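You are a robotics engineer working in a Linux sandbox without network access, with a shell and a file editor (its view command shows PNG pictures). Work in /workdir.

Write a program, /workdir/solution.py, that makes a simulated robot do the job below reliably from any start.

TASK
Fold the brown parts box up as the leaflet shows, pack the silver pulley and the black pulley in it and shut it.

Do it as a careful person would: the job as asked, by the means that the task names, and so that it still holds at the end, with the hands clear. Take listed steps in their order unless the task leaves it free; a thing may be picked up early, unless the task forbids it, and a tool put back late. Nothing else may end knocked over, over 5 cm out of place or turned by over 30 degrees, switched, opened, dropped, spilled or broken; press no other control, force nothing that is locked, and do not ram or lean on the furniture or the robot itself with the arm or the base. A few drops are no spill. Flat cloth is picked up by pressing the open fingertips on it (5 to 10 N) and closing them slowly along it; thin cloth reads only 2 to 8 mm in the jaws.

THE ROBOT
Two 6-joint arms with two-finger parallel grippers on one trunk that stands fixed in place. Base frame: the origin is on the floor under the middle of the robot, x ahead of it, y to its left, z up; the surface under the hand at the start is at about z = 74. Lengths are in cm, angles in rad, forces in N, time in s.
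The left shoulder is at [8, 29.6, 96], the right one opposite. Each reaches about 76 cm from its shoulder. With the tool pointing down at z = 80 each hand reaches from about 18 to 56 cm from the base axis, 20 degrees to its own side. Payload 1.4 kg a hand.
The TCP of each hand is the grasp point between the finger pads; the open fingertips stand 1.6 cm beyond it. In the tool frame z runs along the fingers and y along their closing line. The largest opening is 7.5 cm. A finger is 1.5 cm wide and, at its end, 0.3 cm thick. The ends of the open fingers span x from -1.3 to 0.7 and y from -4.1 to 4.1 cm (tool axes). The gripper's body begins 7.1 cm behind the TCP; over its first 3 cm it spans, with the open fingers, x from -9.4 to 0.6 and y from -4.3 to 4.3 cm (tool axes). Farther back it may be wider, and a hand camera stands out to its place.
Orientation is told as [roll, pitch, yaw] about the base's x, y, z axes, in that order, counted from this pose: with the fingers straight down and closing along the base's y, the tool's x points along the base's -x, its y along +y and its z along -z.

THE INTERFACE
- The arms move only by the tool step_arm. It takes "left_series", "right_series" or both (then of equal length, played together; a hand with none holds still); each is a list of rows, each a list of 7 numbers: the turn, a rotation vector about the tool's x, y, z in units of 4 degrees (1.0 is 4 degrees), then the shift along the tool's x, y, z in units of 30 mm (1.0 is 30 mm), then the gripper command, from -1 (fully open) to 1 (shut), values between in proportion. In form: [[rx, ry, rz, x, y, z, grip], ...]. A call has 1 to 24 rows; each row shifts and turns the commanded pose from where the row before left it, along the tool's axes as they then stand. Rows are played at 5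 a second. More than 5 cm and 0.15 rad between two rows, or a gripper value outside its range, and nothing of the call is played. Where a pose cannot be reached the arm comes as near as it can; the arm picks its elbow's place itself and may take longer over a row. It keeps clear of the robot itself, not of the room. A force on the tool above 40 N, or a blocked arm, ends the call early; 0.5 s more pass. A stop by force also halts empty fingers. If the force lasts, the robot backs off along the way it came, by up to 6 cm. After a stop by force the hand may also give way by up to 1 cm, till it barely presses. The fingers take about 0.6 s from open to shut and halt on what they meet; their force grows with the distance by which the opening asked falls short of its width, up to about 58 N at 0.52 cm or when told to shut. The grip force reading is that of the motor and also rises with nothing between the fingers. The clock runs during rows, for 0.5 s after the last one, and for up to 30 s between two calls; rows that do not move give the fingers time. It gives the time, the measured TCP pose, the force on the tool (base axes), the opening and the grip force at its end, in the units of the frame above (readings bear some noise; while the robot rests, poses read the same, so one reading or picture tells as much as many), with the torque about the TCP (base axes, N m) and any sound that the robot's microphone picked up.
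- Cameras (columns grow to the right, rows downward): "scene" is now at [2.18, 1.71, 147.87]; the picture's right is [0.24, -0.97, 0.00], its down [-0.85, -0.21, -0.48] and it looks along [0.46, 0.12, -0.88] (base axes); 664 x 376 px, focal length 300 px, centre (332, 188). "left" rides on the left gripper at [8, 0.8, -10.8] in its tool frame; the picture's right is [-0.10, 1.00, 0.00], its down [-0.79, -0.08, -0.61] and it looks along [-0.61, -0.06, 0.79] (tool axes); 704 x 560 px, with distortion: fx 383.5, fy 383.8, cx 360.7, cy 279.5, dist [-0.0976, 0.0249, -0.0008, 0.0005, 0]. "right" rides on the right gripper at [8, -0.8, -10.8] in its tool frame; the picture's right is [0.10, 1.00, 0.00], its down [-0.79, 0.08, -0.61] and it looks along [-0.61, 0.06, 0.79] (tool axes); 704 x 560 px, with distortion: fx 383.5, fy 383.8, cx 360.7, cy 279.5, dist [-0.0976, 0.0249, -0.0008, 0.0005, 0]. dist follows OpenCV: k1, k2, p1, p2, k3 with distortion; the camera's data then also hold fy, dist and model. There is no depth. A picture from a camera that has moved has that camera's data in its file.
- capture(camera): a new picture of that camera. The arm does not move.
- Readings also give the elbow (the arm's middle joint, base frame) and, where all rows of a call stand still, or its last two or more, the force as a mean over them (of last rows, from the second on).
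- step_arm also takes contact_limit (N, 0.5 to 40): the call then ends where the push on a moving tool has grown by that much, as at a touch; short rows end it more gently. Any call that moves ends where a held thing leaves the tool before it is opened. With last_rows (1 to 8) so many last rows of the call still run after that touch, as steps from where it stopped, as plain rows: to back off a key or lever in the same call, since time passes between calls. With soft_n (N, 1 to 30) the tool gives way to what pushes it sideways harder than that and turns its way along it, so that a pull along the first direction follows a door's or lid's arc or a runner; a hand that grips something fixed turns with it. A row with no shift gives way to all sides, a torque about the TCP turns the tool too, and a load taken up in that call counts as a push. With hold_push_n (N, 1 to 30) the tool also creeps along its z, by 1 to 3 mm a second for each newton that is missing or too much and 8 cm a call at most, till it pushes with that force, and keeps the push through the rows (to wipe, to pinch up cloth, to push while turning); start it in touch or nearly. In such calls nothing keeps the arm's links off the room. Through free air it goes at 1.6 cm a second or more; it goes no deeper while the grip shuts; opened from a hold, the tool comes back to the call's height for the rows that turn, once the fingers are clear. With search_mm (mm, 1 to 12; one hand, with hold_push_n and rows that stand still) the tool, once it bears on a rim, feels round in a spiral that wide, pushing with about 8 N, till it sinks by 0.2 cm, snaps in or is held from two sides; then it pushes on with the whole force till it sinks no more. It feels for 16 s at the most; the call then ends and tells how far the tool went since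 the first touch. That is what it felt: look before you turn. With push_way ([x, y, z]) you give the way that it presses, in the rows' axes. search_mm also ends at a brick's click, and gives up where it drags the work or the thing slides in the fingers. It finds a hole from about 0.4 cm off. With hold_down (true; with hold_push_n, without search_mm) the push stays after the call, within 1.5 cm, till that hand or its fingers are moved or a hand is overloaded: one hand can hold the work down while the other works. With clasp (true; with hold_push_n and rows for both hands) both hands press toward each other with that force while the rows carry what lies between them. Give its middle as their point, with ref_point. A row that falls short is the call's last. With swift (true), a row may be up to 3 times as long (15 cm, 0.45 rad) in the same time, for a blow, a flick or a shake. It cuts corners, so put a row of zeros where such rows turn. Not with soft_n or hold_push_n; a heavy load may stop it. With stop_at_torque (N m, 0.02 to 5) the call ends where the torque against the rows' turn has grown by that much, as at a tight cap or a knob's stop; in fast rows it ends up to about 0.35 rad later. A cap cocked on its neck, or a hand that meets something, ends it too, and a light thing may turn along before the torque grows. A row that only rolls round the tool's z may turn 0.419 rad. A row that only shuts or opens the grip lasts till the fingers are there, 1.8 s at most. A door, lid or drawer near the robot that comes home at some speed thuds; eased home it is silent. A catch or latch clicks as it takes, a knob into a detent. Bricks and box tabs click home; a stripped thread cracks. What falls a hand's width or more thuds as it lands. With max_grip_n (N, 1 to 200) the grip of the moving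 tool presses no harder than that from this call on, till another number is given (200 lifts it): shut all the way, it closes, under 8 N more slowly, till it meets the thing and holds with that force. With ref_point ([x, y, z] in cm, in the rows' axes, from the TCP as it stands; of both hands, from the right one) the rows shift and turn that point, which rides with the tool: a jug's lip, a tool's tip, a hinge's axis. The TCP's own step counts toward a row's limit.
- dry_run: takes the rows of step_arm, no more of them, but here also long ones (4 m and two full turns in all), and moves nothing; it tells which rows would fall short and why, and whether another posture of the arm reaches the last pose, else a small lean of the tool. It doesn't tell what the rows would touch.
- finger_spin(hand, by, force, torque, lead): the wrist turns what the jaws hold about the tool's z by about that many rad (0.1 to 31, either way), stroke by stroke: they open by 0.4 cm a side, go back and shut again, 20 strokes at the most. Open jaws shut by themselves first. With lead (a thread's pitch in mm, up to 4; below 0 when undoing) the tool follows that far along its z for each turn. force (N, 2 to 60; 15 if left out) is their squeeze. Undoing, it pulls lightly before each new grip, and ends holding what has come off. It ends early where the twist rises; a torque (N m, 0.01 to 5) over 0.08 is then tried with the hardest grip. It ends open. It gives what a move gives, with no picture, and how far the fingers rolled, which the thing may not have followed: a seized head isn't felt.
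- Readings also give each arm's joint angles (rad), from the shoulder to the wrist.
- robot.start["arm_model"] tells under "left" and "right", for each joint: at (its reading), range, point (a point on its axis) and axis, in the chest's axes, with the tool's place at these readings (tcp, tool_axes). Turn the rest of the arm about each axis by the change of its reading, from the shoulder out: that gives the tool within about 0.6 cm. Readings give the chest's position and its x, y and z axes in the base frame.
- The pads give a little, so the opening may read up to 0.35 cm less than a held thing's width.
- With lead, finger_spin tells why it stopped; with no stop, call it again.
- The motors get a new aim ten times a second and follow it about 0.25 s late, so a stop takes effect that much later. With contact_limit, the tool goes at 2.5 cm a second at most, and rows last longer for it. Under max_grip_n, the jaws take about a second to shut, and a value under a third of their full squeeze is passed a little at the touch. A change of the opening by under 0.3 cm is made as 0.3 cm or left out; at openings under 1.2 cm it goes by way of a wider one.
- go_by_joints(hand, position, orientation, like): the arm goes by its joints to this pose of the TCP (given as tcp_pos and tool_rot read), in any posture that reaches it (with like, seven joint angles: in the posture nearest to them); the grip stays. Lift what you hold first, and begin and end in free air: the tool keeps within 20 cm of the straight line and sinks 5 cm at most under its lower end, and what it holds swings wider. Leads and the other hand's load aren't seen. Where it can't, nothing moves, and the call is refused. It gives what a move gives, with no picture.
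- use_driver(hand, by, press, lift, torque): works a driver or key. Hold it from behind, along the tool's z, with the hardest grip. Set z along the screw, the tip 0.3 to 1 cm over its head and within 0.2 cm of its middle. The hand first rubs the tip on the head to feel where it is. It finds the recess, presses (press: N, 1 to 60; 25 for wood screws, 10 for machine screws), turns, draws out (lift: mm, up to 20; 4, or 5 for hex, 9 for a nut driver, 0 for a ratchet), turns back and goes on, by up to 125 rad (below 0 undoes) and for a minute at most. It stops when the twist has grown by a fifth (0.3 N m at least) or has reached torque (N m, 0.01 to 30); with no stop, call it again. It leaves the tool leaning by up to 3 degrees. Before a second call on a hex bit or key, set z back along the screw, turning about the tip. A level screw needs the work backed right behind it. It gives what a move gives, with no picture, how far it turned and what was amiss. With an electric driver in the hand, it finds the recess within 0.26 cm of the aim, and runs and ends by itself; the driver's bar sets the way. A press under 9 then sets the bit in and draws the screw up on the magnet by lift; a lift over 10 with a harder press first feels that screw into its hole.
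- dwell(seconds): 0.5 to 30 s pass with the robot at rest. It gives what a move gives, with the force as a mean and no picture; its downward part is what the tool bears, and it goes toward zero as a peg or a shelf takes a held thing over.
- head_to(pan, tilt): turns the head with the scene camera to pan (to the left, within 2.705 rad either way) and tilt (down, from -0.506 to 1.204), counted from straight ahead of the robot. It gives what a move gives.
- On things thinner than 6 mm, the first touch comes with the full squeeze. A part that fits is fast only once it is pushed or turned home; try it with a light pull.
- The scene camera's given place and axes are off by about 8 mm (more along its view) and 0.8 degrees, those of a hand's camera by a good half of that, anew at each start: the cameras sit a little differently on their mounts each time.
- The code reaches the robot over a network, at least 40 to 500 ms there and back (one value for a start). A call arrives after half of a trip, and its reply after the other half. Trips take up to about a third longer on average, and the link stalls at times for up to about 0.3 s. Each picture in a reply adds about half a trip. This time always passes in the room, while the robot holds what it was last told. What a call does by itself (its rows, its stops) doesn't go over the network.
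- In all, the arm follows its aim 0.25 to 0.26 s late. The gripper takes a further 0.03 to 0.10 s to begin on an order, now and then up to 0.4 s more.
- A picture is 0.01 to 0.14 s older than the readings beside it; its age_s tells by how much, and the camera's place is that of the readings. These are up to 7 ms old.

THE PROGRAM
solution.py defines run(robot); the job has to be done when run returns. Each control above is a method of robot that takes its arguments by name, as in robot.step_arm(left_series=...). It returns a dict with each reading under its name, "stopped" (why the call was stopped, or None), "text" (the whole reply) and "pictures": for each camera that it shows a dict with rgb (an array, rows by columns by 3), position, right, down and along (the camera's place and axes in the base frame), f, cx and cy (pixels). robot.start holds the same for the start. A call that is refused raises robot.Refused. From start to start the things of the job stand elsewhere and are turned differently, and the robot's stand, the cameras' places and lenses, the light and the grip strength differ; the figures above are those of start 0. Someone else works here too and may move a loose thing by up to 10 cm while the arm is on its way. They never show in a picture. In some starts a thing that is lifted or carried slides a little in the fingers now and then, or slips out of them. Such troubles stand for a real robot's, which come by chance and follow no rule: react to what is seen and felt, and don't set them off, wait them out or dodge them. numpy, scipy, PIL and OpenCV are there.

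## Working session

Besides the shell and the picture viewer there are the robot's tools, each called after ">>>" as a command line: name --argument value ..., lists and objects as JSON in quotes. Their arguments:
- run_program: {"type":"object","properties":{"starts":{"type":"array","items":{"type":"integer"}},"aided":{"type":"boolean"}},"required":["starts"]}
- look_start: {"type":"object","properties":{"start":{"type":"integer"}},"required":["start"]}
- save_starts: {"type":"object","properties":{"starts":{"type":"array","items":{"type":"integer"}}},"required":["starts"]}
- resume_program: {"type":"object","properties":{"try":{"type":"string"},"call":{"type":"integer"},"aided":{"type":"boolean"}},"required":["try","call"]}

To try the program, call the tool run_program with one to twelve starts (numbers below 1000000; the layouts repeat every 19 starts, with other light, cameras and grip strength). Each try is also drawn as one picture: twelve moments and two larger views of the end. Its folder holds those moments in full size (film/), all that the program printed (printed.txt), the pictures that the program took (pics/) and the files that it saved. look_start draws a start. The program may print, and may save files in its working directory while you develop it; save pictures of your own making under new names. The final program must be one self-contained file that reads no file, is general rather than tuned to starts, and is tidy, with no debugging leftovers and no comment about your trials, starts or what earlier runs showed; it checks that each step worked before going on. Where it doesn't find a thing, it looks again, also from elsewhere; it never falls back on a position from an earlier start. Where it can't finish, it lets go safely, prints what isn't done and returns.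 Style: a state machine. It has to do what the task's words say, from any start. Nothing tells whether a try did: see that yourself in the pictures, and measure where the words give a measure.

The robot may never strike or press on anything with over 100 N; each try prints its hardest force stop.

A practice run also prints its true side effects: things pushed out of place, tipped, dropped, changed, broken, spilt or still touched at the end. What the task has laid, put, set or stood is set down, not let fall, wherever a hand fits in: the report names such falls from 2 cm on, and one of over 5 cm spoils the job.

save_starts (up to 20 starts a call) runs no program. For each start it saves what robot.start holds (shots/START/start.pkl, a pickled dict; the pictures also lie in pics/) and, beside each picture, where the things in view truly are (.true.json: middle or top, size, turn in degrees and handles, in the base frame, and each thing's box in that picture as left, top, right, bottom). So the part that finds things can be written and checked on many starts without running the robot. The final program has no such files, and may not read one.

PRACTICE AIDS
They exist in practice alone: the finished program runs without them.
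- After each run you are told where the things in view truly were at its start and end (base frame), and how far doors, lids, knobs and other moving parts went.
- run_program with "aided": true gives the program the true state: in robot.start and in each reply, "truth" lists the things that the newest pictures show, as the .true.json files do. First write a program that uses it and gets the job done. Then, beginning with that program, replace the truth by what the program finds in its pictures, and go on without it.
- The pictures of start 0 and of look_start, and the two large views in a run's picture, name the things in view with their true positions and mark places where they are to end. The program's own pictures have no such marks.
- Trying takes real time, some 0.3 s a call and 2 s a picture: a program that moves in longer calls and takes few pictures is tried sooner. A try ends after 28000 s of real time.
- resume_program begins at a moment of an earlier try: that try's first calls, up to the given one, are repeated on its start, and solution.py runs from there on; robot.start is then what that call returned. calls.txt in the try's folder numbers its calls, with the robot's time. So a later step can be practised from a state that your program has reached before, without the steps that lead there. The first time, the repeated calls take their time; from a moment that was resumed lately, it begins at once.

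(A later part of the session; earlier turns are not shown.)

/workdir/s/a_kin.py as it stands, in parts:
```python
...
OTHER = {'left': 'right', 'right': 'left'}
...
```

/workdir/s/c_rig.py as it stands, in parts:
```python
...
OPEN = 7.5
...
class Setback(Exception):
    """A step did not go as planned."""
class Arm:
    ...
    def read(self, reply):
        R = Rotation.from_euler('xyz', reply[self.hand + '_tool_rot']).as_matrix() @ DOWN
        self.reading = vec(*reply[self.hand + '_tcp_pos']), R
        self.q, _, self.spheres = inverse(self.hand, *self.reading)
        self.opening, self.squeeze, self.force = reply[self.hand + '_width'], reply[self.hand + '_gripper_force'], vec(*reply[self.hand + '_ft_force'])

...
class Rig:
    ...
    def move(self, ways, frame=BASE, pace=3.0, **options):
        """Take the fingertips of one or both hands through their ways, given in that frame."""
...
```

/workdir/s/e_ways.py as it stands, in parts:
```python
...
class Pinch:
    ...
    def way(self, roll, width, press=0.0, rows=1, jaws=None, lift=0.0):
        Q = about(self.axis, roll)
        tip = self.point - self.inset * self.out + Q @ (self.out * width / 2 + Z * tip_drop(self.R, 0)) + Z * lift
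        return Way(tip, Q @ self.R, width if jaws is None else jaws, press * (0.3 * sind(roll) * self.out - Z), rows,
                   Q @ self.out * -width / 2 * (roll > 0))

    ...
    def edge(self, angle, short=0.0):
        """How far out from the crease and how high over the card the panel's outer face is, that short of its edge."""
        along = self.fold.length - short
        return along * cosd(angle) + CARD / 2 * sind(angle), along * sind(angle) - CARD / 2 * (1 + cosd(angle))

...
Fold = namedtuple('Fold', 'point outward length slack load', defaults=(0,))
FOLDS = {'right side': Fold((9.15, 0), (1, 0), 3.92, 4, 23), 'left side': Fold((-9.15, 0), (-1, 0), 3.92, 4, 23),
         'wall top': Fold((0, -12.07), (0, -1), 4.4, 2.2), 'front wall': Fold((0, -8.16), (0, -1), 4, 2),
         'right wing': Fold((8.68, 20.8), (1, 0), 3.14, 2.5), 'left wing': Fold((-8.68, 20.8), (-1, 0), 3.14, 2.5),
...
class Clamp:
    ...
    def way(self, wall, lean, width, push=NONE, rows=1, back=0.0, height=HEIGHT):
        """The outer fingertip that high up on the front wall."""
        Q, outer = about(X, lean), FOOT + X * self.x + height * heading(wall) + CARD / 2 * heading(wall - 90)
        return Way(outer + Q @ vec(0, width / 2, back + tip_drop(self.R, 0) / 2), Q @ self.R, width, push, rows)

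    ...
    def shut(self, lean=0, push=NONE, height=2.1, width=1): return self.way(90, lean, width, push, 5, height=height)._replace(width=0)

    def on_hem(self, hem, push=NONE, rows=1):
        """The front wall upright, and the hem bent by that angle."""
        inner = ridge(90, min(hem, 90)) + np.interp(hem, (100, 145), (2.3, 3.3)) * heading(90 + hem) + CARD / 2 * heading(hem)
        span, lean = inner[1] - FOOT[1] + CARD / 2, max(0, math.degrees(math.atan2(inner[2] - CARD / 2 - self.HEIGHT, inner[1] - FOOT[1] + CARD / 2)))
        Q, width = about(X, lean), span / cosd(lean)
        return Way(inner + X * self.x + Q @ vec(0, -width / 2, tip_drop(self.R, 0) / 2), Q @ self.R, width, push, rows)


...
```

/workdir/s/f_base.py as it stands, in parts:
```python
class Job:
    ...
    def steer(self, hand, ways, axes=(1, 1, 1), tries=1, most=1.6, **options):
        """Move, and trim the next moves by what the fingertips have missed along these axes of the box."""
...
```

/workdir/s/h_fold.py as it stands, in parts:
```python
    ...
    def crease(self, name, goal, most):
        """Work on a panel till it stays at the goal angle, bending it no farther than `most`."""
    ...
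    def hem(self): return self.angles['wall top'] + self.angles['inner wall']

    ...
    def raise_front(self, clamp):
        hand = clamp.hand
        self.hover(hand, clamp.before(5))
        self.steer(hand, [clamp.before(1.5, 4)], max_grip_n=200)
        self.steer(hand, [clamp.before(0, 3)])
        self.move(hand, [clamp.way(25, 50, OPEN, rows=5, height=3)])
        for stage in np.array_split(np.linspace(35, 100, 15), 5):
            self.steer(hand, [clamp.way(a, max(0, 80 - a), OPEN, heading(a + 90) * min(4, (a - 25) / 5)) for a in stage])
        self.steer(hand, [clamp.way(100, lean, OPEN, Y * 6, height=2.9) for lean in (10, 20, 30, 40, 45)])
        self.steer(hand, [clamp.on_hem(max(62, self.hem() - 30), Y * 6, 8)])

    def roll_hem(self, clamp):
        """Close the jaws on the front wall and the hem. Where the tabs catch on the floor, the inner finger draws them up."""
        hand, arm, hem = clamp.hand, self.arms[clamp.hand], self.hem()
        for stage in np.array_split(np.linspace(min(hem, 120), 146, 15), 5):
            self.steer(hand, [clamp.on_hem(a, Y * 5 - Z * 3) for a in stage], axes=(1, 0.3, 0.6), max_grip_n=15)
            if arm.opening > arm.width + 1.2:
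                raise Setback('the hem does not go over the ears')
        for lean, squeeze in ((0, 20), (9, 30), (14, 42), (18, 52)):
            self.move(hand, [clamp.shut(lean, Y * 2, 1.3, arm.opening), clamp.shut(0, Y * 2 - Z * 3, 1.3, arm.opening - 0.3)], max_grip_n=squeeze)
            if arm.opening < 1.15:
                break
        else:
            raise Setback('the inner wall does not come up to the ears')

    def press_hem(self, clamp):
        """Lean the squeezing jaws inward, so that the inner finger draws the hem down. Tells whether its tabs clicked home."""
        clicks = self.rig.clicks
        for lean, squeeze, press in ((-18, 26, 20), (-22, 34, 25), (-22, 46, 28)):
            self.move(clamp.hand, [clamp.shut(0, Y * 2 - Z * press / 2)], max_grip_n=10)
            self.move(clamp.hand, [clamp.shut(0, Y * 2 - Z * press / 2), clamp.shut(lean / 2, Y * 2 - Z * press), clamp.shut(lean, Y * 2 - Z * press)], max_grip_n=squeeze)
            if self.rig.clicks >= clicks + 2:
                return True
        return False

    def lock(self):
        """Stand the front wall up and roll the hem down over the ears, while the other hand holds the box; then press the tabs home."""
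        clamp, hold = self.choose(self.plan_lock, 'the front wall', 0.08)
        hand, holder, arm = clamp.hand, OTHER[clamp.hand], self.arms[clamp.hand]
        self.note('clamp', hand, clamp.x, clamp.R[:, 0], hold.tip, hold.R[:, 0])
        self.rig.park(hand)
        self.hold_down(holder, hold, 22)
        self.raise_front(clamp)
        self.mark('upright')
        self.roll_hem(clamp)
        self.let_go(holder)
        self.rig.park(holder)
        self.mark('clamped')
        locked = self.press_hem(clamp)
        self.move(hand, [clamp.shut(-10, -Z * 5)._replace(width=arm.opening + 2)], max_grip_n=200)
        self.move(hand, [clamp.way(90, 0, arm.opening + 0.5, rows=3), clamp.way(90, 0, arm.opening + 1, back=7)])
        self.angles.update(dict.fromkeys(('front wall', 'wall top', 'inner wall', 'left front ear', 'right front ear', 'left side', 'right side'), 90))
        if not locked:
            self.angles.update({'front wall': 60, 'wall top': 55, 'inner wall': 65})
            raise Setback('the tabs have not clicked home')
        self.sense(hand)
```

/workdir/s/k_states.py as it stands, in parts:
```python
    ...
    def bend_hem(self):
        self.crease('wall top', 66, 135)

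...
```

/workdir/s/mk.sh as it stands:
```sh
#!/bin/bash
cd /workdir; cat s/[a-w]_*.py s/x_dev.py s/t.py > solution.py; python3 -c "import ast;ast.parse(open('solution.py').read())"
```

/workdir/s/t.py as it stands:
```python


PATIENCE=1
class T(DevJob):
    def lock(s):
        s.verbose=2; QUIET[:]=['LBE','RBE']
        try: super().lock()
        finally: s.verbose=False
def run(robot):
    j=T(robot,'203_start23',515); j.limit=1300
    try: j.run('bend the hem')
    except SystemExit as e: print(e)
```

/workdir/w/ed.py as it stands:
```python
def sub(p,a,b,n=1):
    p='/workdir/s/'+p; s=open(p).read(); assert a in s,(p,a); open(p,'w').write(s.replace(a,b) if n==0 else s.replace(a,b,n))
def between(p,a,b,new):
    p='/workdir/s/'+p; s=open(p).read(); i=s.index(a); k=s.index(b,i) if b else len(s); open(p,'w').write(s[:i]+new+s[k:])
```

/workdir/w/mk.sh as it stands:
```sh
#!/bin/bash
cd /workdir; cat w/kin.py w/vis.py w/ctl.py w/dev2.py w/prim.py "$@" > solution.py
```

```bash
cd /workdir; sed -n '72,100p' runs/205_start23/log.txt | cut -c1-220; echo; grep -n "clamp" -A42 runs/206_start23/log.txt | cut -c1-220 | head -60
```

```text
655 worth the front wall 0.22 
655 clamp right 0 [-0.87  0.   -0.5 ] [ 0.  15.   0.3] [-1.  0.  0.] 
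  see 662 right [ 0.98  0.75 -0.17] 173/0.73 560/0.65
  672 r to [-0.   -7.14  4.21] err [0.02 0.23 0.3 ] [-0.2 -3.4  0.4] w4.0/3.9 g1.5 F [ 1. -6. -0.] LS=88 LFE=88 RFE=92 FW=77 WT=92 IW=2 BW=4 B(39.7,0.8,74.7,12.0,4)
MARK 672 upright t=1883 LS=88 LFE=88 RFE=92 FW=77 WT=92 IW=2 BW=4 B(39.7,0.8,74.7,12.0,4)
   NOTE 673 stopped in row 5 (right hand): the held thing left the tool; the commanded pose is now the measured one
   LAG 673 left 0.087 [ 1. -0. -0.] [  0.   0. -22.]
  673 r to [-0.   -6.87  3.41] err [ 0.33 -0.02  0.37] [ 1.9 -3.  -0.5] w3.3/3.2 g0.2 F [-1. -0.  1.] LS=91 LFE=89 RFE=91 FW=85 WT=97 IW=4 B(39.8,0.9,12.0,0)
  676 r to [-0.   -6.93  3.07] err [0.26 0.27 0.31] [ 2.  -3.1 -0.3] w2.9/2.9 g3.4 F [-6. -7.  9.] LS=91 LFE=89 RFE=90 FW=86 WT=94 IW=25 B(39.8,0.9,12.0,0)
  677 r to [-0.   -7.11  2.71] err [0.27 0.34 0.47] [ 2.2 -3.1 -0.3] w2.5/2.4 g5.4 F [-3. -6.  6.] LS=91 LFE=90 RFE=90 FW=88 WT=99 IW=34 B(39.8,0.9,12.0,0)
  678 r to [-0.   -7.4   2.27] err [0.31 0.53 0.89] [ 1.7 -3.1 -0. ] w2.2/1.8 g9.7 F [-4. -4.  9.] LS=91 LFE=90 RFE=90 FW=89 WT=99 IW=39 B(39.8,0.9,12.0,0)
  679 r to [ 0.   -7.75  2.05] err [0.34 0.79 1.05] [ 1.9 -3.1  0.5] w1.9/1.1 g9.9 F [-4. -3.  9.] LS=91 LFE=90 RFE=90 FW=89 WT=99 IW=46 B(39.8,0.9,12.0,0)
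  680 r to [-0.   -7.81  2.43] err [0.38 0.66 0.65] [ 1.9 -3.   0.4] w1.9/0.0 g9.7 F [-2. -1.  8.] LS=91 LFE=90 RFE=90 FW=90 WT=99 IW=46 B(39.8,0.9,12.0,0)
  681 r to [-0.   -7.81  2.43] err [0.34 0.52 0.74] [ 2.8 -2.9  0.1] w1.4/0.0 g24.2 F [-5. -5.  9.] LS=91 LFE=90 RFE=90 FW=89 WT=99 IW=56 B(39.8,0.9,12.0,0)
  682 r to [-0.   -7.81  2.43] err [0.34 0.41 0.87] [ 3.2 -3.1 -0.1] w1.4/0.0 g33.1 F [-5. -7. 11.] LS=91 LFE=90 RFE=90 FW=88 WT=98 IW=58 B(39.8,0.9,12.0,0)
close the front: the inner wall does not come up to the ears
MARK 682 setback t=1903 LS=91 LFE=90 RFE=90 FW=88 WT=98 IW=58 B(39.8,0.9,74.1,12.0,0)
not done: close the front, fold the flap and wings, raise the back wall, pack the pulleys, shut the lid

82:658 clamp right 0 [-0.87  0.   -0.5 ] [ 0.  15.   0.3] [-1.  0.  0.] 
83-  see 665 right [ 1.18  0.79 -0.2 ] 144/0.70 512/0.59
84-  666 r to [ -0.   -12.74   5.16] err [ 0.03 -0.02  0.45] [-0.3 -0.6  0.2] w7.4/7.5 g0.0 F [ 0. -1.  1.] LFE=88 RFE=92 FW=39 WT=72 B(39.4,1.1,12.0,0)
85-  667 r to [  0.   -11.59   4.19] err [0.09 0.   0.07] [-0.3 -0.6  0.3] w7.4/7.5 g0.1 F [-1. -0.  0.] LFE=88 RFE=92 FW=39 WT=72 B(39.4,1.1,12.0,0)
86-  668 r to [-0.   -8.67  4.27] err [-0.06  0.07 -0.08] [-0.3 -0.6  0.3] w7.4/7.5 g0.1 F [ 1. -0.  1.] LS=86 LFE=88 RFE=92 FW=39 WT=72 B(39.4,1.1,12.0,0)
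87-  669 r to [ 0.   -7.11  4.12] err [0.13 0.97 0.67] [ 2.9 -1.6  1.1] w7.5/7.5 g0.9 F [-2. -3. -0.] LS=86 LFE=88 RFE=92 FW=47 WT=72 BW=3 B(39.4,1.1,74.5,12.0,3)
88-  670 r to [ 0.   -6.19  3.75] err [ 0.2   0.32 -0.08] [ 2.9 -1.4  1. ] w7.5/7.5 g0.7 F [-1. -2. -1.] LS=86 LFE=88 RFE=92 FW=53 WT=72 BW=2 B(39.4,1.1,74.4,12.0,2)
89-  671 r to [ 0.   -5.38  3.17] err [ 0.26 -0.02  0.11] [ 2.6 -1.9  0.7] w7.5/7.5 g0.9 F [-1. -3.  1.] LS=86 LFE=88 RFE=92 FW=64 WT=72 BW=3 B(39.4,1.1,74.5,12.0,3)
90-  672 r to [ 0.   -4.73  2.81] err [ 0.3  -0.31 -0.02] [ 1.6 -2.3  0.4] w7.5/7.5 g1.7 F [ 1. -3.  0.] LS=86 RS=89 LFE=88 RFE=92 FW=73 WT=72 BW=2 B(39.4,1.1,74.4,12.0,2)
91-  673 r to [-0.   -4.12  2.81] err [ 0.27 -0.28 -0.  ] [ 1.1 -2.8  0.2] w7.5/7.5 g1.6 F [ 1. -5.  0.] LS=86 RS=89 LFE=89 RFE=92 FW=83 WT=72 BW=2 B(39.4,1.1,74.4,12.0,2)
92-  674 r to [ 0.   -5.28  5.81] err [-0.02 -0.38 -0.06] [-1.  -3.6  0.2] w7.5/7.5 g1.4 F [ 1. -4.  1.] LS=86 LFE=88 RFE=92 FW=71 WT=72 BW=4 B(39.4,1.1,74.7,12.0,4)
93-  675 r to [-0.   -7.09  4.23] err [ 0.04 -0.34 -0.2 ] [-1.4 -3.2 -0.3] w4.1/4.0 g8.4 F [ 1. -5.  2.] LS=90 LFE=89 RFE=92 FW=42 WT=110 IW=7 BW=3 B(39.4,1.2,74.6,12.0,3)
94-MARK 675 upright t=1867 LS=90 LFE=89 RFE=92 FW=42 WT=110 IW=7 BW=3 B(39.4,1.2,74.6,12.0,3)
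95-  676 r to [ 0.   -6.86  3.74] err [ 0.08 -0.07  0.05] [ 1.6 -2.7 -0.6] w4.1/3.6 g17.3 F [ 2. -6.  2.] LS=91 LFE=156 RFE=155 FW=54 WT=109 IW=7 BW=3 B(39.4,1.2,74.6,12.0,3)
96-  677 r to [-0.   -6.82  3.41] err [-0.05  0.23 -0.42] [ 0.7 -2.5 -0.4] w4.1/3.3 g15.3 F [ 3. -3. -0.] LS=79 LFE=157 RFE=159 FW=65 WT=111 IW=7 B(39.3,1.2,74.3,12.0,1)
97-  678 r to [-0.   -6.7   3.05] err [-0.04  0.58  0.06] [ 1.7 -2.6 -0.2] w4.1/3.3 g14.5 F [-2. -6.  2.] LS=79 LFE=162 RFE=164 FW=76 WT=111 IW=7 BW=2 B(39.3,1.2,74.5,12.0,2)
98-  679 r to [-0.   -6.72  2.42] err [-0.03  0.78 -0.01] [ 2.3 -2.4  0.1] w4.1/3.2 g14.7 F [ 2. -5.  2.] LS=79 LFE=166 RFE=167 FW=85 WT=111 IW=7 B(39.3,1.2,12.0,1)
99-  680 r to [-0.   -6.92  1.58] err [-0.01  0.97  0.63] [ 2.2 -2.4  0. ] w4.1/2.8 g14.4 F [ 0. -3.  6.] LS=79 LFE=166 RFE=167 FW=86 WT=111 IW=7 B(39.3,1.2,12.0,0)
100-close the front: the hem does not go over the ears
101-MARK 680 setback t=1875 LS=79 LFE=166 RFE=167 FW=86 WT=111 IW=7 B(39.3,1.2,74.1,12.0,0)
102-685 worth the front wall 0.22 
103-  see 688 right [ 1.4   0.83 -0.11] 413/0.40 542/0.57 FW=48 WT=74 IW=1
104-688 worth the front wall 0.22 
105:688 clamp right 0 [-0.87  0.   -0.5 ] [ 0.  15.   0.3] [-1.  0.  0.] 
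106-  see 695 right [ 1.19  0.78 -0.17] 125/0.71 585/0.64
107-  696 r to [  0.   -12.74   5.16] err [ 0.16 -0.16  0.51] [-0.  -1.   0.2] w7.5/7.5 g0.1 F [-1. -0.  2.] LFE=97 RFE=98 FW=47 WT=73 B(39.3,1.2,12.0,0)
108-  697 r to [ -0.   -11.59   4.19] err [0.08 0.05 0.02] [-0.  -0.9  0.3] w7.5/7.5 g0.0 F [-0. -1.  1.] LFE=97 RFE=98 FW=47 WT=73 B(39.3,1.2,12.0,0)
109-  698 r to [ 0.   -8.67  4.27] err [-0.07 -0.06 -0.07] [ 0.  -0.6  0.3] w7.5/7.5 g0.1 F [ 0. -1.  1.] LS=79 LFE=97 RFE=98 FW=47 WT=73 B(39.3,1.2,12.0,0)
110-  699 r to [-0.   -7.11  4.12] err [0.1  0.92 0.7 ] [ 2.6 -1.8  0.9] w7.5/7.5 g0.1 F [-1. -1. -1.] LS=79 LFE=97 RFE=98 FW=50 WT=73 BW=2 B(39.3,1.2,74.5,12.0,2)
111-  700 r to [ 0.   -6.19  3.75] err [0.2 0.7 0.3] [ 3.4 -2.1  1.3] w7.5/7.5 g0.0 F [-1. -1. -1.] LS=79 LFE=97 RFE=98 FW=60 WT=73 BW=2 B(39.3,1.2,74.5,12.0,2)
112-  701 r to [-0.   -5.38  3.17] err [ 0.26  0.25 -0.  ] [ 3.4 -1.7  0.9] w7.5/7.5 g0.1 F [-2. -3.  1.] LS=79 LFE=97 RFE=98 FW=69 WT=73 BW=2 B(39.3,1.2,74.4,12.0,2)
113-  702 r to [ 0.   -4.73  2.81] err [ 0.27 -0.04 -0.06] [ 2.6 -2.1  0.9] w7.5/7.5 g0.2 F [-1. -4.  1.] LS=79 RS=81 LFE=97 RFE=98 FW=79 WT=73 BW=2 B(39.3,1.2,74.4,12.0,2)
114-  703 r to [-0.   -4.12  2.81] err [ 0.27 -0.32 -0.09] [ 2.2 -2.2  0.5] w7.5/7.5 g0.1 F [-2. -6. -0.] LS=79 RS=81 LFE=98 RFE=98 FW=83 WT=71 BW=2 B(39.3,1.2,74.4,12.0,2)
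115-  704 r to [-0.   -5.28  5.81] err [ 0.01 -0.41  0.26] [-0.5 -3.4  0.6] w7.5/7.5 g0.1 F [-1. -4.  2.] LS=79 LFE=97 RFE=98 FW=71 WT=70 BW=5 B(39.3,1.2,74.9,12.0,5)
116-  705 r to [-0.   -7.09  4.23] err [ 0.07 -0.44 -0.34] [-1.1 -3.2 -0.1] w4.1/4.0 g12.4 F [ 2. -3.  0.] LS=85 LFE=101 RFE=100 FW=42 WT=110 IW=7 BW=3 B(39.3,1.3,74.6,12.0,3)
117-MARK 705 upright t=1940 LS=85 LFE=101 RFE=100 FW=42 WT=110 IW=7 BW=3 B(39.3,1.3,74.6,12.0,3)
118-  706 r to [-0.   -6.86  3.73] err [ 0.09 -0.05  0.07] [ 1.2 -2.9 -0.2] w4.1/3.6 g14.2 F [ 0. -7.  1.] LS=90 LFE=155 RFE=155 FW=55 WT=108 IW=7 BW=3 B(39.2,1.3,74.6,12.0,3)
119-  707 r to [-0.   -6.82  3.4 ] err [0.12 0.23 0.09] [ 1.3 -2.8 -0.3] w4.2/3.3 g15.9 F [ 2. -4.  0.] LS=81 LFE=157 RFE=159 FW=64 WT=108 IW=7 BW=3 B(39.2,1.3,74.6,11.0,3)
120-  708 r to [ 0.   -6.7   3.04] err [ 0.04  0.53 -0.01] [ 2.1 -2.9  0. ] w4.2/3.3 g16.1 F [ 1. -5.  1.] LS=79 LFE=162 RFE=164 FW=76 WT=108 IW=7 BW=2 B(39.2,1.3,74.5,11.0,2)
121-  709 r to [ 0.   -6.72  2.41] err [ 0.02  0.79 -0.02] [ 2.7 -2.8  0.3] w4.2/3.2 g15.9 F [ 1. -5.  0.] LS=79 LFE=166 RFE=167 FW=85 WT=108 IW=7 B(39.2,1.3,11.0,1)
122-  710 r to [-0.   -6.92  1.58] err [0.06 0.92 0.57] [ 2.7 -3.   0.4] w4.2/2.8 g16.2 F [ 1. -3.  7.] LS=79 LFE=166 RFE=167 FW=85 WT=109 IW=7 B(39.1,1.3,11.0,0)
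123-close the front: the hem does not go over the ears
124-MARK 710 setback t=1947 LS=79 LFE=166 RFE=167 FW=85 WT=109 IW=7 B(39.1,1.3,74.1,11.0,0)
125-not done: close the front, fold the flap and wings, raise the back wall, pack the pulleys, shut the lid
```

```bash
cd /workdir; cat > /tmp/e.py <<'E'
exec(open('/workdir/w/ed.py').read())
sub('k_states.py',"self.crease('wall top', 66, 135)","self.crease('wall top', 76, 150)")
sub('e_ways.py',"Fold((0, -12.07), (0, -1), 4.4, 2.2)","Fold((0, -12.07), (0, -1), 4.4, 2.2, 20)")
sub('h_fold.py',"""        self.steer(hand, [clamp.way(100, lean, OPEN, Y * 6, height=2.9) for lean in (10, 20, 30, 40, 45)])
        self.steer(hand, [clamp.on_hem(max(62, self.hem() - 30), Y * 6, 8)])
""","""        for leans in ((8, 16, 24), (32, 40, 45)):
            self.steer(hand, [clamp.way(100, lean, OPEN, Y * (6.5 + lean / 12) - Z * 2, 2, height=2.6) for lean in leans], axes=(1, 0.3, 1))
        self.steer(hand, [clamp.on_hem(max(58, self.hem() - 25), Y * 9 - Z, 8)], axes=(1, 0.3, 1))
""")
sub('h_fold.py',"self.steer(hand, [clamp.on_hem(a, Y * 5 - Z * 3) for a in stage]","self.steer(hand, [clamp.on_hem(a, Y * np.interp(a, (90, 130), (8, 5)) - Z * 3) for a in stage]")
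E
python3 /tmp/e.py; sed -i 's/j.limit=1300/j.limit=1500/' s/t.py; sh s/mk.sh; sed -n '/def steer/,/^    def [a-z_]*(self/p' s/f_base.py; sed -n '/^class Arm/,/^class Rig/p' s/c_rig.py
```

```text
    def steer(self, hand, ways, axes=(1, 1, 1), tries=1, most=1.6, **options):
        """Move, and trim the next moves by what the fingertips have missed along these axes of the box."""
        arm = self.arms[hand]
        for _ in range(tries):
            self.move(hand, ways, **options)
            miss = (arm.goal[0] - arm.actual()[0]) @ self.box.R * axes
            trim = arm.trim + self.box.R @ miss * 0.8
            arm.trim, ways = trim / max(1, np.linalg.norm(trim) / most), [ways[-1]._replace(rows=2)]
            if np.linalg.norm(miss) < 0.15:
                break

    def approach(self, hand, way, height=10):
class Arm:
    """One arm: what it was told, what it reads and how its readings differ from the truth."""

    def __init__(self, hand, reply):
        self.hand = hand
        along, right = unit([-8, -0.8 * SIGN[hand], 10.43]), unit([-0.1 * SIGN[hand], 1, 0])
        self.mount = Frame(np.stack([right, np.cross(along, right), along], 1), vec(8, 0.8 * SIGN[hand], -10.8))
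        self.eye, self.apexes = self.mount, []
        self.offset, self.shift = np.zeros(6), np.zeros(3)
        self.read(reply)
        self.width = self.opening
        self.stand_still()

    def read(self, reply):
        R = Rotation.from_euler('xyz', reply[self.hand + '_tool_rot']).as_matrix() @ DOWN
        self.reading = vec(*reply[self.hand + '_tcp_pos']), R
        self.q, _, self.spheres = inverse(self.hand, *self.reading)
        self.opening, self.squeeze, self.force = reply[self.hand + '_width'], reply[self.hand + '_gripper_force'], vec(*reply[self.hand + '_ft_force'])

    def stand_still(self):
        self.aim, self.goal, self.push, self.trim, self.in_step = self.reading, self.actual(), NONE, NONE, False

    def actual(self, q=None):
        """Fingertips and tool axes at these joint readings."""
        tcp, R, _ = forward(self.hand, (self.q if q is None else q) + self.offset)
        return tcp + R @ TIP + self.shift, R

    def posture(self, tip, R):
        """Joint readings, margin and spheres of the arm with its fingertips there."""
        q, margin, spheres = inverse(self.hand, tip - self.shift - R @ TIP, R)
        q = q - self.offset
        return q, np.minimum(margin, np.minimum(q - LOWEST, HIGHEST - q).min(-1)), spheres

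    def give(self, q, push, at):
        """How far the soft joints yield under a push."""
        return forward(self.hand, q)[2].T @ np.r_[push, np.cross(at, push)] / 100 / STIFFNESS

    def command(self, tip, R, push, at):
        """The pose to ask for, so that the joints exert the push."""
        q = self.posture(tip + self.trim, R)[0]
        give = self.give(q, push, at)
        return forward(self.hand, np.clip(q + give / max(1, np.abs(give / MOST_GIVE).max()), LOWEST + 0.02, HIGHEST - 0.02))[:2]

    def lag(self):
        """By how much the big joints stand off their aim, beyond what the force on the tool explains."""
        return np.abs(inverse(self.hand, *self.aim)[0] - self.q + self.give(self.q, self.force, NONE))[:3].max()

    def camera(self):
        tip, R = self.actual()
        return Frame(R @ self.eye.R, tip + R @ (self.eye.p - TIP))

    def forget(self, everything):
        if everything:
            self.offset, self.shift, self.eye = np.zeros(6), NONE, self.mount
            self.stand_still()

    def find_fingertips(self, view):
        """Note where the middle between the open fingertips lies in the camera's own frame."""
        half, camera = self.opening / 2 + 0.1, view.camera
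        seen = [finger_apex(view.rgb, view.project(camera.out(self.mount.into(APEX + Y * side * half)))) for side in (-1, 1)]
        if all(pixel is not None for pixel in seen):
            rays = view.rays(seen) @ camera.R
            depths = np.linalg.lstsq(self.mount.R @ rays.T * [-1, 1], 2 * half * Y, rcond=None)[0]
            self.apexes.append(depths @ rays / 2)

    def calibrate(self, sightings):
        """Fit the errors of the joints and of the camera's mount to (joint readings, true frame of the camera)."""
        apex = np.median(self.apexes or [self.mount.into(APEX)], 0)

        def misfit(v):
            parts = [v / vec(0.05, 0.015, 0.015, 0.04, 0.04, 0.03, 3, 3, 3, 0.008, 0.008, 0.008)]
            for q, camera in sightings:
                tcp, R, _ = forward(self.hand, q + v[:6])
                parts += [(camera.out(apex) - tcp - R @ APEX - v[6:9]) / 0.08, rotvec(camera.R @ (R @ turn(v[9:]) @ self.mount.R).T) / 0.003]
            return np.concatenate(parts)
        fit, goal = least_squares(misfit, np.zeros(12), loss='soft_l1', f_scale=2), self.posture(*self.goal)[0]
        self.offset, self.shift, R = fit.x[:6], fit.x[6:9], turn(fit.x[9:]) @ self.mount.R
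        self.eye, self.goal = Frame(R, APEX - R @ apex), self.actual(goal)
        return np.median(np.linalg.norm(fit.fun[12:].reshape(-1, 6), axis=1))


class Rig:
```

>>> resume_program --try "203_start23" --call 515 --aided true

```text
start 23: the program ran to its end; ended at 1998 s after 208 calls; force stops 0; side effects: none; picture: runs/207_start23/film.png
truly, at the start (base frame, cm): brown parts box middle [45.0, 7.9, 74.1], turned 27.0 degrees; silver pulley middle [52.7, -17.1, 75.3], turned -102.0 degrees; brown parts box inside top [44.9, 8.0, 74.3], turned 27.0 degrees; black pulley middle [32.8, -14.7, 75.3], turned 156.0 degrees; brown parts box left back ear middle [30.6, 11.7, 74.1], turned to 0.0 degrees (shut 90.0, open 0.0); brown parts box left lid wing middle [26.8, 21.0, 74.1], turned to 0.0 degrees (shut 90.0, open 0.0); brown parts box left side middle [35.1, 2.8, 74.1], turned to 0.0 degrees (shut 90.0, open 0.0); brown parts box back wall middle [40.4, 16.9, 74.1], turned to -0.0 degrees (shut 90.0, open 0.0); brown parts box lid middle [36.0, 25.4, 74.1], turned to 0.0 degrees (shut 90.0, open 0.0); brown parts box left front ear middle [39.8, -6.3, 74.1], turned to 0.0 degrees (shut 90.0, open 0.0); brown parts box right back ear middle [50.3, 21.9, 74.1], turned to 0.0 degrees (shut 90.0, open 0.0); brown parts box lid flap middle [31.8, 33.6, 74.1], turned to 0.0 degrees (shut 90.0, open 0.0); brown parts box front wall middle [49.7, -1.1, 74.1], turned to -0.0 degrees (shut 90.0, open 0.0); brown parts box right lid wing middle [44.9, 30.3, 74.1], turned to 0.0 degrees (shut 90.0, open 0.0); brown parts box right side middle [54.9, 13.0, 74.1], turned to 0.0 degrees (shut 90.0, open 0.0); brown parts box wall top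 middle [50.7, -3.2, 74.1], turned to 0.0 degrees (shut 90.0, open 0.0)
truly, at the end (base frame, cm): brown parts box middle [39.2, 1.2, 74.2], turned 11.0 degrees; silver pulley middle [28.6, -27.1, 75.3], turned -102.0 degrees; brown parts box inside top [39.2, 1.3, 74.3], turned 11.0 degrees; black pulley middle [40.2, -26.7, 75.3], turned 152.0 degrees; brown parts box lid flap middle [33.8, 29.5, 74.2], turned to 0.0 degrees (shut 90.0, open 0.0); brown parts box lid middle [35.5, 20.5, 74.1], turned to 0.0 degrees (shut 90.0, open 0.0); brown parts box left lid wing middle [25.5, 18.9, 74.2], turned to 0.1 degrees (shut 90.0, open 0.0); brown parts box right lid wing middle [45.5, 22.7, 74.2], turned to 0.1 degrees (shut 90.0, open 0.0); brown parts box back wall middle [37.3, 11.1, 74.2], turned to -0.0 degrees (shut 90.0, open 0.0); brown parts box left back ear middle [30.8, 7.8, 76.2], turned to 84.1 degrees (shut 90.0, open 0.0); brown parts box wall top middle [41.1, -9.0, 77.5], turned to 76.6 degrees (shut 90.0, open 0.0); brown parts box left front ear middle [34.0, -8.0, 76.2], turned to 86.1 degrees (shut 90.0, open 0.0); brown parts box right back ear middle [44.6, 10.3, 76.1], turned to 87.3 degrees (shut 90.0, open 0.0); brown parts box inner wall middle [40.8, -6.9, 78.1], turned to 40.9 degrees (shut 90.0, open 0.0); brown parts box front wall middle [41.0, -8.0, 75.7], turned to 52.7 degrees (shut 90.0, open 0.0)
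truly, parts that move: brown parts box left back ear turns from 90 (shut) to 0 (open) degrees: 0 at the start, 0 to 84.7 on the way, 84.1 at the end; brown parts box left lid wing turns from 90 (shut) to 0 (open) degrees: 0 at the start, 0 to 0.1 on the way, 0.1 at the end; brown parts box left side turns from 90 (shut) to 0 (open) degrees: 0 at the start, 0 to 91.7 on the way, 87.8 at the end; brown parts box back wall turns from 90 (shut) to 0 (open) degrees: -0 at the start, -0.1 to 4.1 on the way, -0 at the end; brown parts box lid turns from 90 (shut) to 0 (open) degrees: 0 at the start, 0 to 0.1 on the way, 0 at the end; brown parts box left front ear turns from 90 (shut) to 0 (open) degrees: 0 at the start, 0 to 105.2 on the way, 86.1 at the end; brown parts box right back ear turns from 90 (shut) to 0 (open) degrees: 0 at the start, 0 to 87.8 on the way, 87.3 at the end; brown parts box lid flap turns from 90 (shut) to 0 (open) degrees: 0 at the start, 0 to 0 on the way, 0 at the end
```

```bash
cd /workdir; d=$(ls -d runs/* | tail -1); echo $d; grep "MARK" $d/log.txt | cut -c1-150 | head -12; grep -n "clamp " -A45 $d/log.txt | cut -c1-200 | head -70
```

```text
runs/207_start23
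MARK 544 wall top t=1476 LS=86 RS=89 LFE=88 RFE=93 LBE=85 RBE=88 WT=10 B(39.7,0.8,74.2,12.0,0)
MARK 556 wall top t=1527 LS=86 RS=89 LFE=88 RFE=92 LBE=84 RBE=88 WT=20 B(39.6,1.3,74.2,12.0,0)
MARK 569 wall top t=1577 LS=86 RS=89 LFE=88 RFE=92 LBE=84 RBE=87 WT=33 B(39.6,1.5,74.2,12.0,0)
MARK 581 wall top t=1623 LS=86 RS=89 LFE=88 RFE=92 LBE=84 RBE=87 WT=58 B(39.8,0.7,74.2,12.0,0)
MARK 596 wall top t=1669 LS=86 RS=89 LFE=88 RFE=92 LBE=84 RBE=87 WT=74 B(39.7,1.0,74.2,12.0,0)
MARK 612 wall top t=1720 LS=86 RS=89 LFE=88 RFE=92 LBE=84 RBE=87 WT=86 B(39.7,1.0,74.2,12.0,0)
MARK 612 > close the front t=1720 LS=86 RS=89 LFE=88 RFE=92 LBE=84 RBE=87 WT=86 B(39.7,1.0,74.2,12.0,0)
MARK 637 front wall t=1774 LS=86 RS=89 LFE=88 RFE=92 LBE=84 RBE=87 FW=13 WT=86 B(39.6,0.8,74.2,12.0,0)
MARK 650 front wall t=1825 LS=86 RS=89 LFE=88 RFE=92 LBE=84 RBE=87 FW=36 WT=86 B(39.5,0.9,74.2,12.0,0)
MARK 668 upright t=1868 LS=87 LFE=92 RFE=92 FW=83 WT=86 BW=4 B(39.3,1.1,74.7,11.0,4)
MARK 684 setback t=1896 LS=91 LFE=89 RFE=90 FW=88 WT=96 IW=62 B(39.4,1.1,74.1,11.0,0)
MARK 710 upright t=1962 LS=87 LFE=94 RFE=92 FW=90 WT=73 IW=32 BW=2 B(39.2,1.2,74.4,11.0,2)
71:650 clamp right 0 [-0.87  0.   -0.5 ] [ 0.  15.   0.3] [-1.  0.  0.] 
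72-  see 657 right [ 1.06  0.82 -0.13] 167/0.72 571/0.64
73-  658 r to [  0.   -12.74   5.16] err [0.23 0.   0.47] [-0.2 -0.4  0.1] w7.5/7.5 g0.0 F [ 0. -1. -0.] LFE=88 RFE=92 FW=36 WT=86 B(39.5,0.9,12.0,0)
74-  659 r to [  0.   -11.59   4.19] err [-0.06  0.02  0.11] [-0.3 -0.3  0.1] w7.5/7.5 g0.1 F [ 0. -1.  1.] LFE=88 RFE=92 FW=36 WT=86 B(39.5,0.9,12.0,0)
75-  660 r to [-0.   -8.67  4.27] err [ 0.15 -0.06 -0.05] [-0.3 -0.3  0.2] w7.5/7.5 g0.1 F [ 0. -1.  1.] LS=86 LFE=88 RFE=92 FW=36 WT=86 B(39.5,0.9,12.0,0)
76-  661 r to [ 0.   -7.11  4.12] err [0.32 0.84 0.66] [ 2.7 -1.7  1.4] w7.5/7.5 g0.6 F [-1. -2. -1.] LS=86 LFE=88 RFE=92 FW=44 WT=86 BW=4 B(39.5,1.0,74.7,12.0,4)
77-  662 r to [-0.   -6.19  3.75] err [0.42 0.26 0.08] [ 2.6 -1.9  0.6] w7.5/7.5 g0.8 F [-2. -3. -2.] LS=86 LFE=88 RFE=92 FW=50 WT=86 BW=3 B(39.5,1.0,74.6,12.0,3)
78-  663 r to [-0.   -5.38  3.17] err [ 0.46 -0.    0.2 ] [ 2.1 -2.2  0.2] w7.5/7.5 g2.0 F [-3. -5.  0.] LS=86 LFE=88 RFE=92 FW=63 WT=86 BW=3 B(39.5,1.0,74.6,12.0,3)
79-  664 r to [ 0.   -4.73  2.81] err [ 0.46 -0.06  0.12] [ 1.6 -2.9  0.3] w7.5/7.5 g1.9 F [ 1. -5.  1.] LS=86 RS=89 LFE=88 RFE=92 FW=77 WT=86 BW=3 B(39.5,1.0,74.6,12.0,3)
80-  665 r to [ 0.   -4.12  2.81] err [ 0.41 -0.25  0.13] [ 1.  -3.1 -0.2] w7.5/7.5 g1.8 F [ 1. -4.  0.] LS=86 RS=89 LFE=92 RFE=92 FW=84 WT=83 BW=3 B(39.5,1.0,74.5,12.0,3)
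81-  666 r to [ 0.   -4.5   4.42] err [-0.03  0.01 -0.42] [-0.9 -3.   0.6] w7.5/7.5 g2.0 F [ 4. -6. -1.] LS=86 LFE=88 RFE=92 FW=81 WT=82 BW=2 B(39.3,1.0,74.4,11.0,2)
82-  667 r to [-0.   -5.33  5.51] err [-0.28  0.1   0.26] [-1.1 -3.4  1. ] w7.5/7.5 g1.8 F [ 3. -7.  1.] LS=86 LFE=88 RFE=92 FW=81 WT=82 BW=4 B(39.3,1.0,74.7,11.0,4)
83-  668 r to [-0.   -7.1   4.24] err [-0.24  0.52  0.35] [ 0.2 -2.8  1.5] w4.1/4.0 g1.8 F [-0. -4.  2.] LS=87 LFE=92 RFE=92 FW=83 WT=86 BW=4 B(39.3,1.1,74.7,11.0,4)
84-MARK 668 upright t=1868 LS=87 LFE=92 RFE=92 FW=83 WT=86 BW=4 B(39.3,1.1,74.7,11.0,4)
85-  669 r to [-0.   -6.82  3.49] err [-0.31  0.56 -0.29] [ 2.5 -1.1  1.2] w3.4/3.4 g3.4 F [-1. -8.  2.] LS=92 LFE=99 RFE=100 FW=91 WT=96 IW=8 B(39.3,1.1,11.0,0)
86-   NOTE 670 stopped in row 2 (right hand): the held thing left the tool; the commanded pose is now the measured one
87-   LAG 670 left 0.084 [ 1. -0.  1.] [  0.   0. -22.]
88-   LAG 670 right 0.068 [0. 0. 1.] [-2.  6. -3.]
89-  670 r to [ 0.   -6.75  3.22] err [-0.15  0.28 -0.1 ] [ 6.7 -1.2  1.1] w3.3/3.3 g0.3 F [0. 0. 1.] LS=91 LFE=93 RFE=94 FW=90 WT=97 IW=14 B(39.3,1.1,11.0,0)
90-  673 r to [ 0.   -6.75  3.22] err [-0.22  0.56 -0.23] [ 2.9 -1.2  1.4] w3.4/3.3 g2.8 F [-2. -6.  3.] LS=91 LFE=91 RFE=93 FW=90 WT=98 IW=16 B(39.3,1.1,11.0,0)
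91-   NOTE 674 stopped in row 3 (right hand): the held thing left the tool; the commanded pose is now the measured one
92-   LAG 674 left 0.089 [-0. -0.  1.] [  0.   0. -22.]
93-   LAG 674 right 0.050 [-0.  0.  1.] [-1.  6. -3.]
94-  674 r to [-0.   -6.69  2.89] err [-0.09  0.34 -0.09] [ 5.7 -0.9  1. ] w3.3/3.3 g3.5 F [-0.  0.  1.] LS=91 LFE=90 RFE=93 FW=91 WT=99 IW=23 B(39.4,1.1,11.0,0)
95-   NOTE 677 stopped in row 3 (right hand): the held thing left the tool; the commanded pose is now the measured one
96-   LAG 677 left 0.086 [1. 0. 1.] [  0.   0. -22.]
97-  677 r to [ 0.   -6.75  2.26] err [-0.07  0.3   0.42] [ 3.  -0.5  1. ] w3.1/3.1 g5.6 F [-0. -0. -0.] LS=91 LFE=90 RFE=91 FW=91 WT=99 IW=30 B(39.4,1.1,11.0,0)
98-  680 r to [ 0.   -6.92  1.58] err [0.01 0.52 0.5 ] [ 2.7 -0.5  1.4] w2.8/2.8 g4.1 F [-3. -3. 10.] LS=91 LFE=90 RFE=90 FW=91 WT=99 IW=40 B(39.4,1.1,11.0,0)
99-  681 r to [ 0.   -7.06  1.63] err [0.12 0.08 0.14] [ 1.9 -0.9  1. ] w2.1/0.0 g16.4 F [-6. -4. 10.] LS=91 LFE=90 RFE=90 FW=90 WT=99 IW=55 B(39.4,1.1,11.0,0)
100-  682 r to [ 0.   -7.4   1.63] err [0.1  0.34 0.24] [ 4.1 -0.3  0.8] w1.9/0.0 g27.7 F [-4. -4.  9.] LS=91 LFE=89 RFE=90 FW=88 WT=98 IW=59 B(39.4,1.1,11.0,0)
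101-  683 r to [-0.   -7.5   1.62] err [0.09 0.39 0.42] [ 4.5 -0.4  0.7] w1.8/0.0 g33.6 F [-7. -5. 13.] LS=91 LFE=89 RFE=90 FW=88 WT=97 IW=60 B(39.4,1.1,11.0,0)
102-  684 r to [-0.   -7.56  1.62] err [0.05 0.34 0.75] [ 4.6 -0.1  0.6] w1.6/0.0 g48.0 F [-9. -6. 15.] LS=91 LFE=89 RFE=90 FW=88 WT=96 IW=62 B(39.4,1.1,11.0,0)
103-close the front: the inner wall does not come up to the ears
104-MARK 684 setback t=1896 LS=91 LFE=89 RFE=90 FW=88 WT=96 IW=62 B(39.4,1.1,74.1,11.0,0)
105-  see 689 None [1.28 1.14 0.  ] 611/0.52 BAD IW -0 true 33
106-689 worth the front wall 0.22 
107-  see 692 right [ 1.25  0.59 -0.26] 288/0.50 438/0.66 FW=54 WT=98 IW=8 BAD IW 8 true 33 BAD WT 98 true 82
108-692 worth the front wall 0.22 
109:692 clamp right 0 [-0.87  0.   -0.5 ] [ 0.  15.   0.3] [-1.  0.  0.] 
110-  see 699 right [ 0.99  0.63 -0.18] 185/0.70 441/0.74 BAD WT 100 true 82 BAD IW 11 true 33
111-  700 r to [ -0.   -12.74   5.16] err [ 0.09 -0.08  0.37] [ 0.4 -0.5  0.3] w7.5/7.5 g0.0 F [ 1. -1.  1.] LFE=87 RFE=88 FW=52 WT=82 IW=33 B(39.4,1.1,11.0,0)
112-  701 r to [  0.   -11.59   4.19] err [ 0.04 -0.05 -0.01] [ 0.3 -0.4  0.2] w7.5/7.5 g0.1 F [-0. -1. -0.] LFE=87 RFE=88 FW=52 WT=82 IW=33 B(39.4,1.1,11.0,0)
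113-  702 r to [-0.   -8.67  4.27] err [ 0.07 -0.05 -0.03] [ 0.3 -0.3  0.3] w7.5/7.5 g0.1 F [ 1. -0.  0.] LS=87 LFE=87 RFE=88 FW=52 WT=82 IW=33 B(39.4,1.1,11.0,0)
114-  703 r to [-0.   -7.11  4.12] err [0.24 0.92 0.62] [ 2.6 -1.1  1.2] w7.5/7.5 g0.1 F [-1. -1. -2.] LS=87 LFE=88 RFE=88 FW=54 WT=82 IW=33 B(39.4,1.1,74.3,11.0,1)
115-  704 r to [ 0.   -6.19  3.75] err [0.35 0.73 0.31] [ 3.4 -1.9  1.4] w7.5/7.5 g0.0 F [-3. -2.  1.] LS=87 LFE=93 RFE=88 FW=62 WT=80 IW=33 B(39.4,1.1,74.3,11.0,1)
116-  705 r to [-0.   -5.38  3.17] err [0.4  0.31 0.05] [ 3.3 -2.4  0.7] w7.5/7.5 g0.0 F [-0. -3.  1.] LS=87 RS=89 LFE=97 RFE=88 FW=70 WT=78 IW=33 B(39.4,1.1,74.3,11.0,1)
117-  706 r to [-0.   -4.73  2.81] err [0.39 0.07 0.11] [ 3.  -2.6  0.5] w7.5/7.5 g0.0 F [-0. -3.  2.] LS=87 RS=89 LFE=101 RFE=89 FW=79 WT=75 IW=32 B(39.4,1.1,74.3,11.0,1)
118-  707 r to [ 0.   -4.12  2.81] err [ 0.37 -0.15  0.05] [ 2.3 -2.8  0.2] w7.5/7.5 g0.1 F [ 1. -3. -0.] LS=88 RS=89 LFE=105 RFE=89 FW=84 WT=73 IW=32 B(39.4,1.1,74.3,11.0,1)
119-  708 r to [ 0.   -4.5   4.42] err [ 0.06  0.07 -0.18] [ 0.7 -3.3  1.5] w7.5/7.5 g0.0 F [ 5. -4. -1.] LS=86 LFE=90 RFE=89 FW=86 WT=73 IW=32 B(39.3,1.1,74.3,11.0,1)
120-  709 r to [-0.   -5.33  5.51] err [-0.18  0.17  0.46] [ 0.1 -3.9  1.9] w7.5/7.5 g0.1 F [ 3. -5.  1.] LS=86 LFE=90 RFE=89 FW=86 WT=73 IW=32 BW=4 B(39.3,1.1,74.7,11.0,4)
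121-  710 r to [ 0.   -6.85  3.69] err [-0.05  0.65  0.16] [ 3.  -2.8  2.1] w3.6/3.6 g2.4 F [ 1. -6. -0.] LS=87 LFE=94 RFE=92 FW=90 WT=73 IW=32 BW=2 B(39.2,1.2,74.4,11.0,2)
122-MARK 710 upright t=1962 LS=87 LFE=94 RFE=92 FW=90 WT=73 IW=32 BW=2 B(39.2,1.2,74.4,11.0,2)
123-  711 r to [-0.   -6.7   3.02] err [-0.03  0.52 -0.37] [ 3.2 -2.1  1.4] w3.3/3.3 g2.4 F [-1. -6.  1.] LS=89 LFE=91 RFE=91 FW=88 WT=92 IW=37 B(39.2,1.2,11.0,0)
124-  712 r to [-0.   -6.69  2.82] err [ 0.01  0.51 -0.3 ] [ 4. -2.  1.] w3.2/3.2 g2.0 F [-0. -4.  2.] LS=89 LFE=91 RFE=91 FW=88 WT=93 IW=40 B(39.2,1.2,11.0,0)
125-  713 r to [ 0.   -6.73  2.4 ] err [-0.03  0.47  0.01] [ 3.4 -1.9  1.1] w3.2/3.2 g1.1 F [ 0. -3.  2.] LS=90 LFE=89 RFE=89 FW=87 WT=95 IW=41 B(39.2,1.2,11.0,0)
126-  714 r to [ 0.   -6.8   1.98] err [-0.09  0.45  0.18] [ 3.2 -1.7  1.1] w3.0/3.0 g1.2 F [ 0. -3.  4.] LS=90 LFE=90 RFE=90 FW=88 WT=97 IW=43 B(39.2,1.2,11.0,0)
127-  715 r to [ 0.   -6.92  1.58] err [-0.09  0.45  0.25] [ 3.5 -1.2  1.2] w2.6/2.8 g1.7 F [-0. -3.  5.] LS=90 LFE=89 RFE=89 FW=88 WT=98 IW=50 B(39.2,1.2,11.0,0)
128-  716 r to [ 0.   -7.14  1.63] err [-0.03  0.16  0.09] [ 2.7 -1.2  0.8] w2.1/0.0 g17.1 F [-2. -0.  6.] LS=90 LFE=89 RFE=89 FW=88 WT=97 IW=60 B(39.2,1.2,11.0,0)
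129-  717 r to [-0.   -7.42  1.63] err [-0.08  0.38  0.28] [ 4.8 -0.5  0.9] w1.9/0.0 g26.7 F [-3. -3.  7.] LS=90 LFE=89 RFE=89 FW=88 WT=96 IW=61 B(39.2,1.2,11.0,0)
130-  718 r to [ 0.   -7.52  1.62] err [-0.11  0.43  0.52] [ 4.7 -0.9  0.8] w1.7/0.0 g32.1 F [-6. -5.  9.] LS=90 LFE=89 RFE=89 FW=88 WT=95 IW=62 B(39.2,1.2,11.0,0)
131-  719 r to [ 0.   -7.6   1.62] err [-0.1   0.31  0.78] [ 5.2 -0.7  0.9] w1.4/0.0 g47.7 F [-7. -4. 13.] LS=90 LFE=89 RFE=89 FW=88 WT=81 IW=84 B(39.2,1.2,11.0,0)
132-close the front: the inner wall does not come up to the ears
133-MARK 719 setback t=1982 LS=90 LFE=89 RFE=89 FW=88 WT=81 IW=84 B(39.2,1.2,74.1,11.0,0)
134-not done: close the front, fold the flap and wings, raise the back wall, pack the pulleys, shut the lid
```

```bash
cd /workdir; cat > /tmp/e.py <<'E'
exec(open('/workdir/w/ed.py').read())
between('h_fold.py',"    def roll_hem(self, clamp):","    def press_hem(self, clamp):",'''    def roll_hem(self, clamp):
        """Close the jaws on the front wall and the hem. Its tabs drag on the floor, so the fingers push at its very edge."""
        hand, arm, hem = clamp.hand, self.arms[clamp.hand], self.hem()
        for stage in np.array_split(np.linspace(min(hem, 120), 146, 15), 5):
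            self.steer(hand, [clamp.on_hem(a, Y * np.interp(a, (90, 130), (8, 5)) - Z * 3) for a in stage], axes=(1, 0.3, 0.6), max_grip_n=15)
            if arm.opening > arm.width + 1.2:
                raise Setback('the hem does not go over the ears')
        self.move(hand, [clamp.way(90, -3, 3.3, Y * 3 - Z * 6, rows, height=0.2) for rows in (4, 2)], max_grip_n=200)
        for lean, width in ((-3, 2.4), (-3, 1.4), (0, 1), (8, 1), (16, 1)):
            self.move(hand, [clamp.shut(lean, Y * 2 - Z * 5, 0.2, width)])
            if arm.opening < 1:
                break
        else:
            raise Setback('the inner wall does not come up to the ears')
        self.move(hand, [clamp.way(90, 0, arm.opening + 0.6, Y * 2, 4, height=height) for height in (0.4, 2.1)])

''')
sub('h_fold.py',"""    def press_hem(self, clamp):
        \"\"\"Lean the squeezing jaws inward, so that the inner finger draws the hem down. Tells whether its tabs clicked home.\"\"\"
        clicks = self.rig.clicks
""","""    def press_hem(self, clamp, clicks):
        \"\"\"Lean the squeezing jaws inward, so that the inner finger draws the hem down, till that many clicks have been heard.\"\"\"
""")
sub('h_fold.py',"""            self.move(clamp.hand, [clamp.shut(0, Y * 2 - Z * press / 2)], max_grip_n=10)
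""","""            if self.rig.clicks >= clicks:
                break
            self.move(clamp.hand, [clamp.shut(0, Y * 2 - Z * press / 2)], max_grip_n=10)
""")
sub('h_fold.py',"""            if self.rig.clicks >= clicks + 2:
                return True
        return False
""","""        return self.rig.clicks >= clicks
""")
sub('h_fold.py',"hand, holder, arm = clamp.hand, OTHER[clamp.hand], self.arms[clamp.hand]","hand, holder, arm, clicks = clamp.hand, OTHER[clamp.hand], self.arms[clamp.hand], self.rig.clicks")
sub('h_fold.py',"locked = self.press_hem(clamp)","locked = self.press_hem(clamp, clicks + 2)")
E
python3 /tmp/e.py; sh s/mk.sh; grep -n "def tip_drop" -A3 s/*.py; grep -n "clicks" s/c_rig.py
```

```text
s/a_kin.py:138:def tip_drop(R, width):
s/a_kin.py-139-    """How far the lowest corner of the fingertips lies under their middle."""
s/a_kin.py-140-    return 0.7 * abs(R[2, 0]) + (width / 2 + 0.15) * abs(R[2, 1])
s/a_kin.py-141-
103:        self.bench, self.clicks = None, 0
110:        self.clicks += reply['text'].count('click')
```

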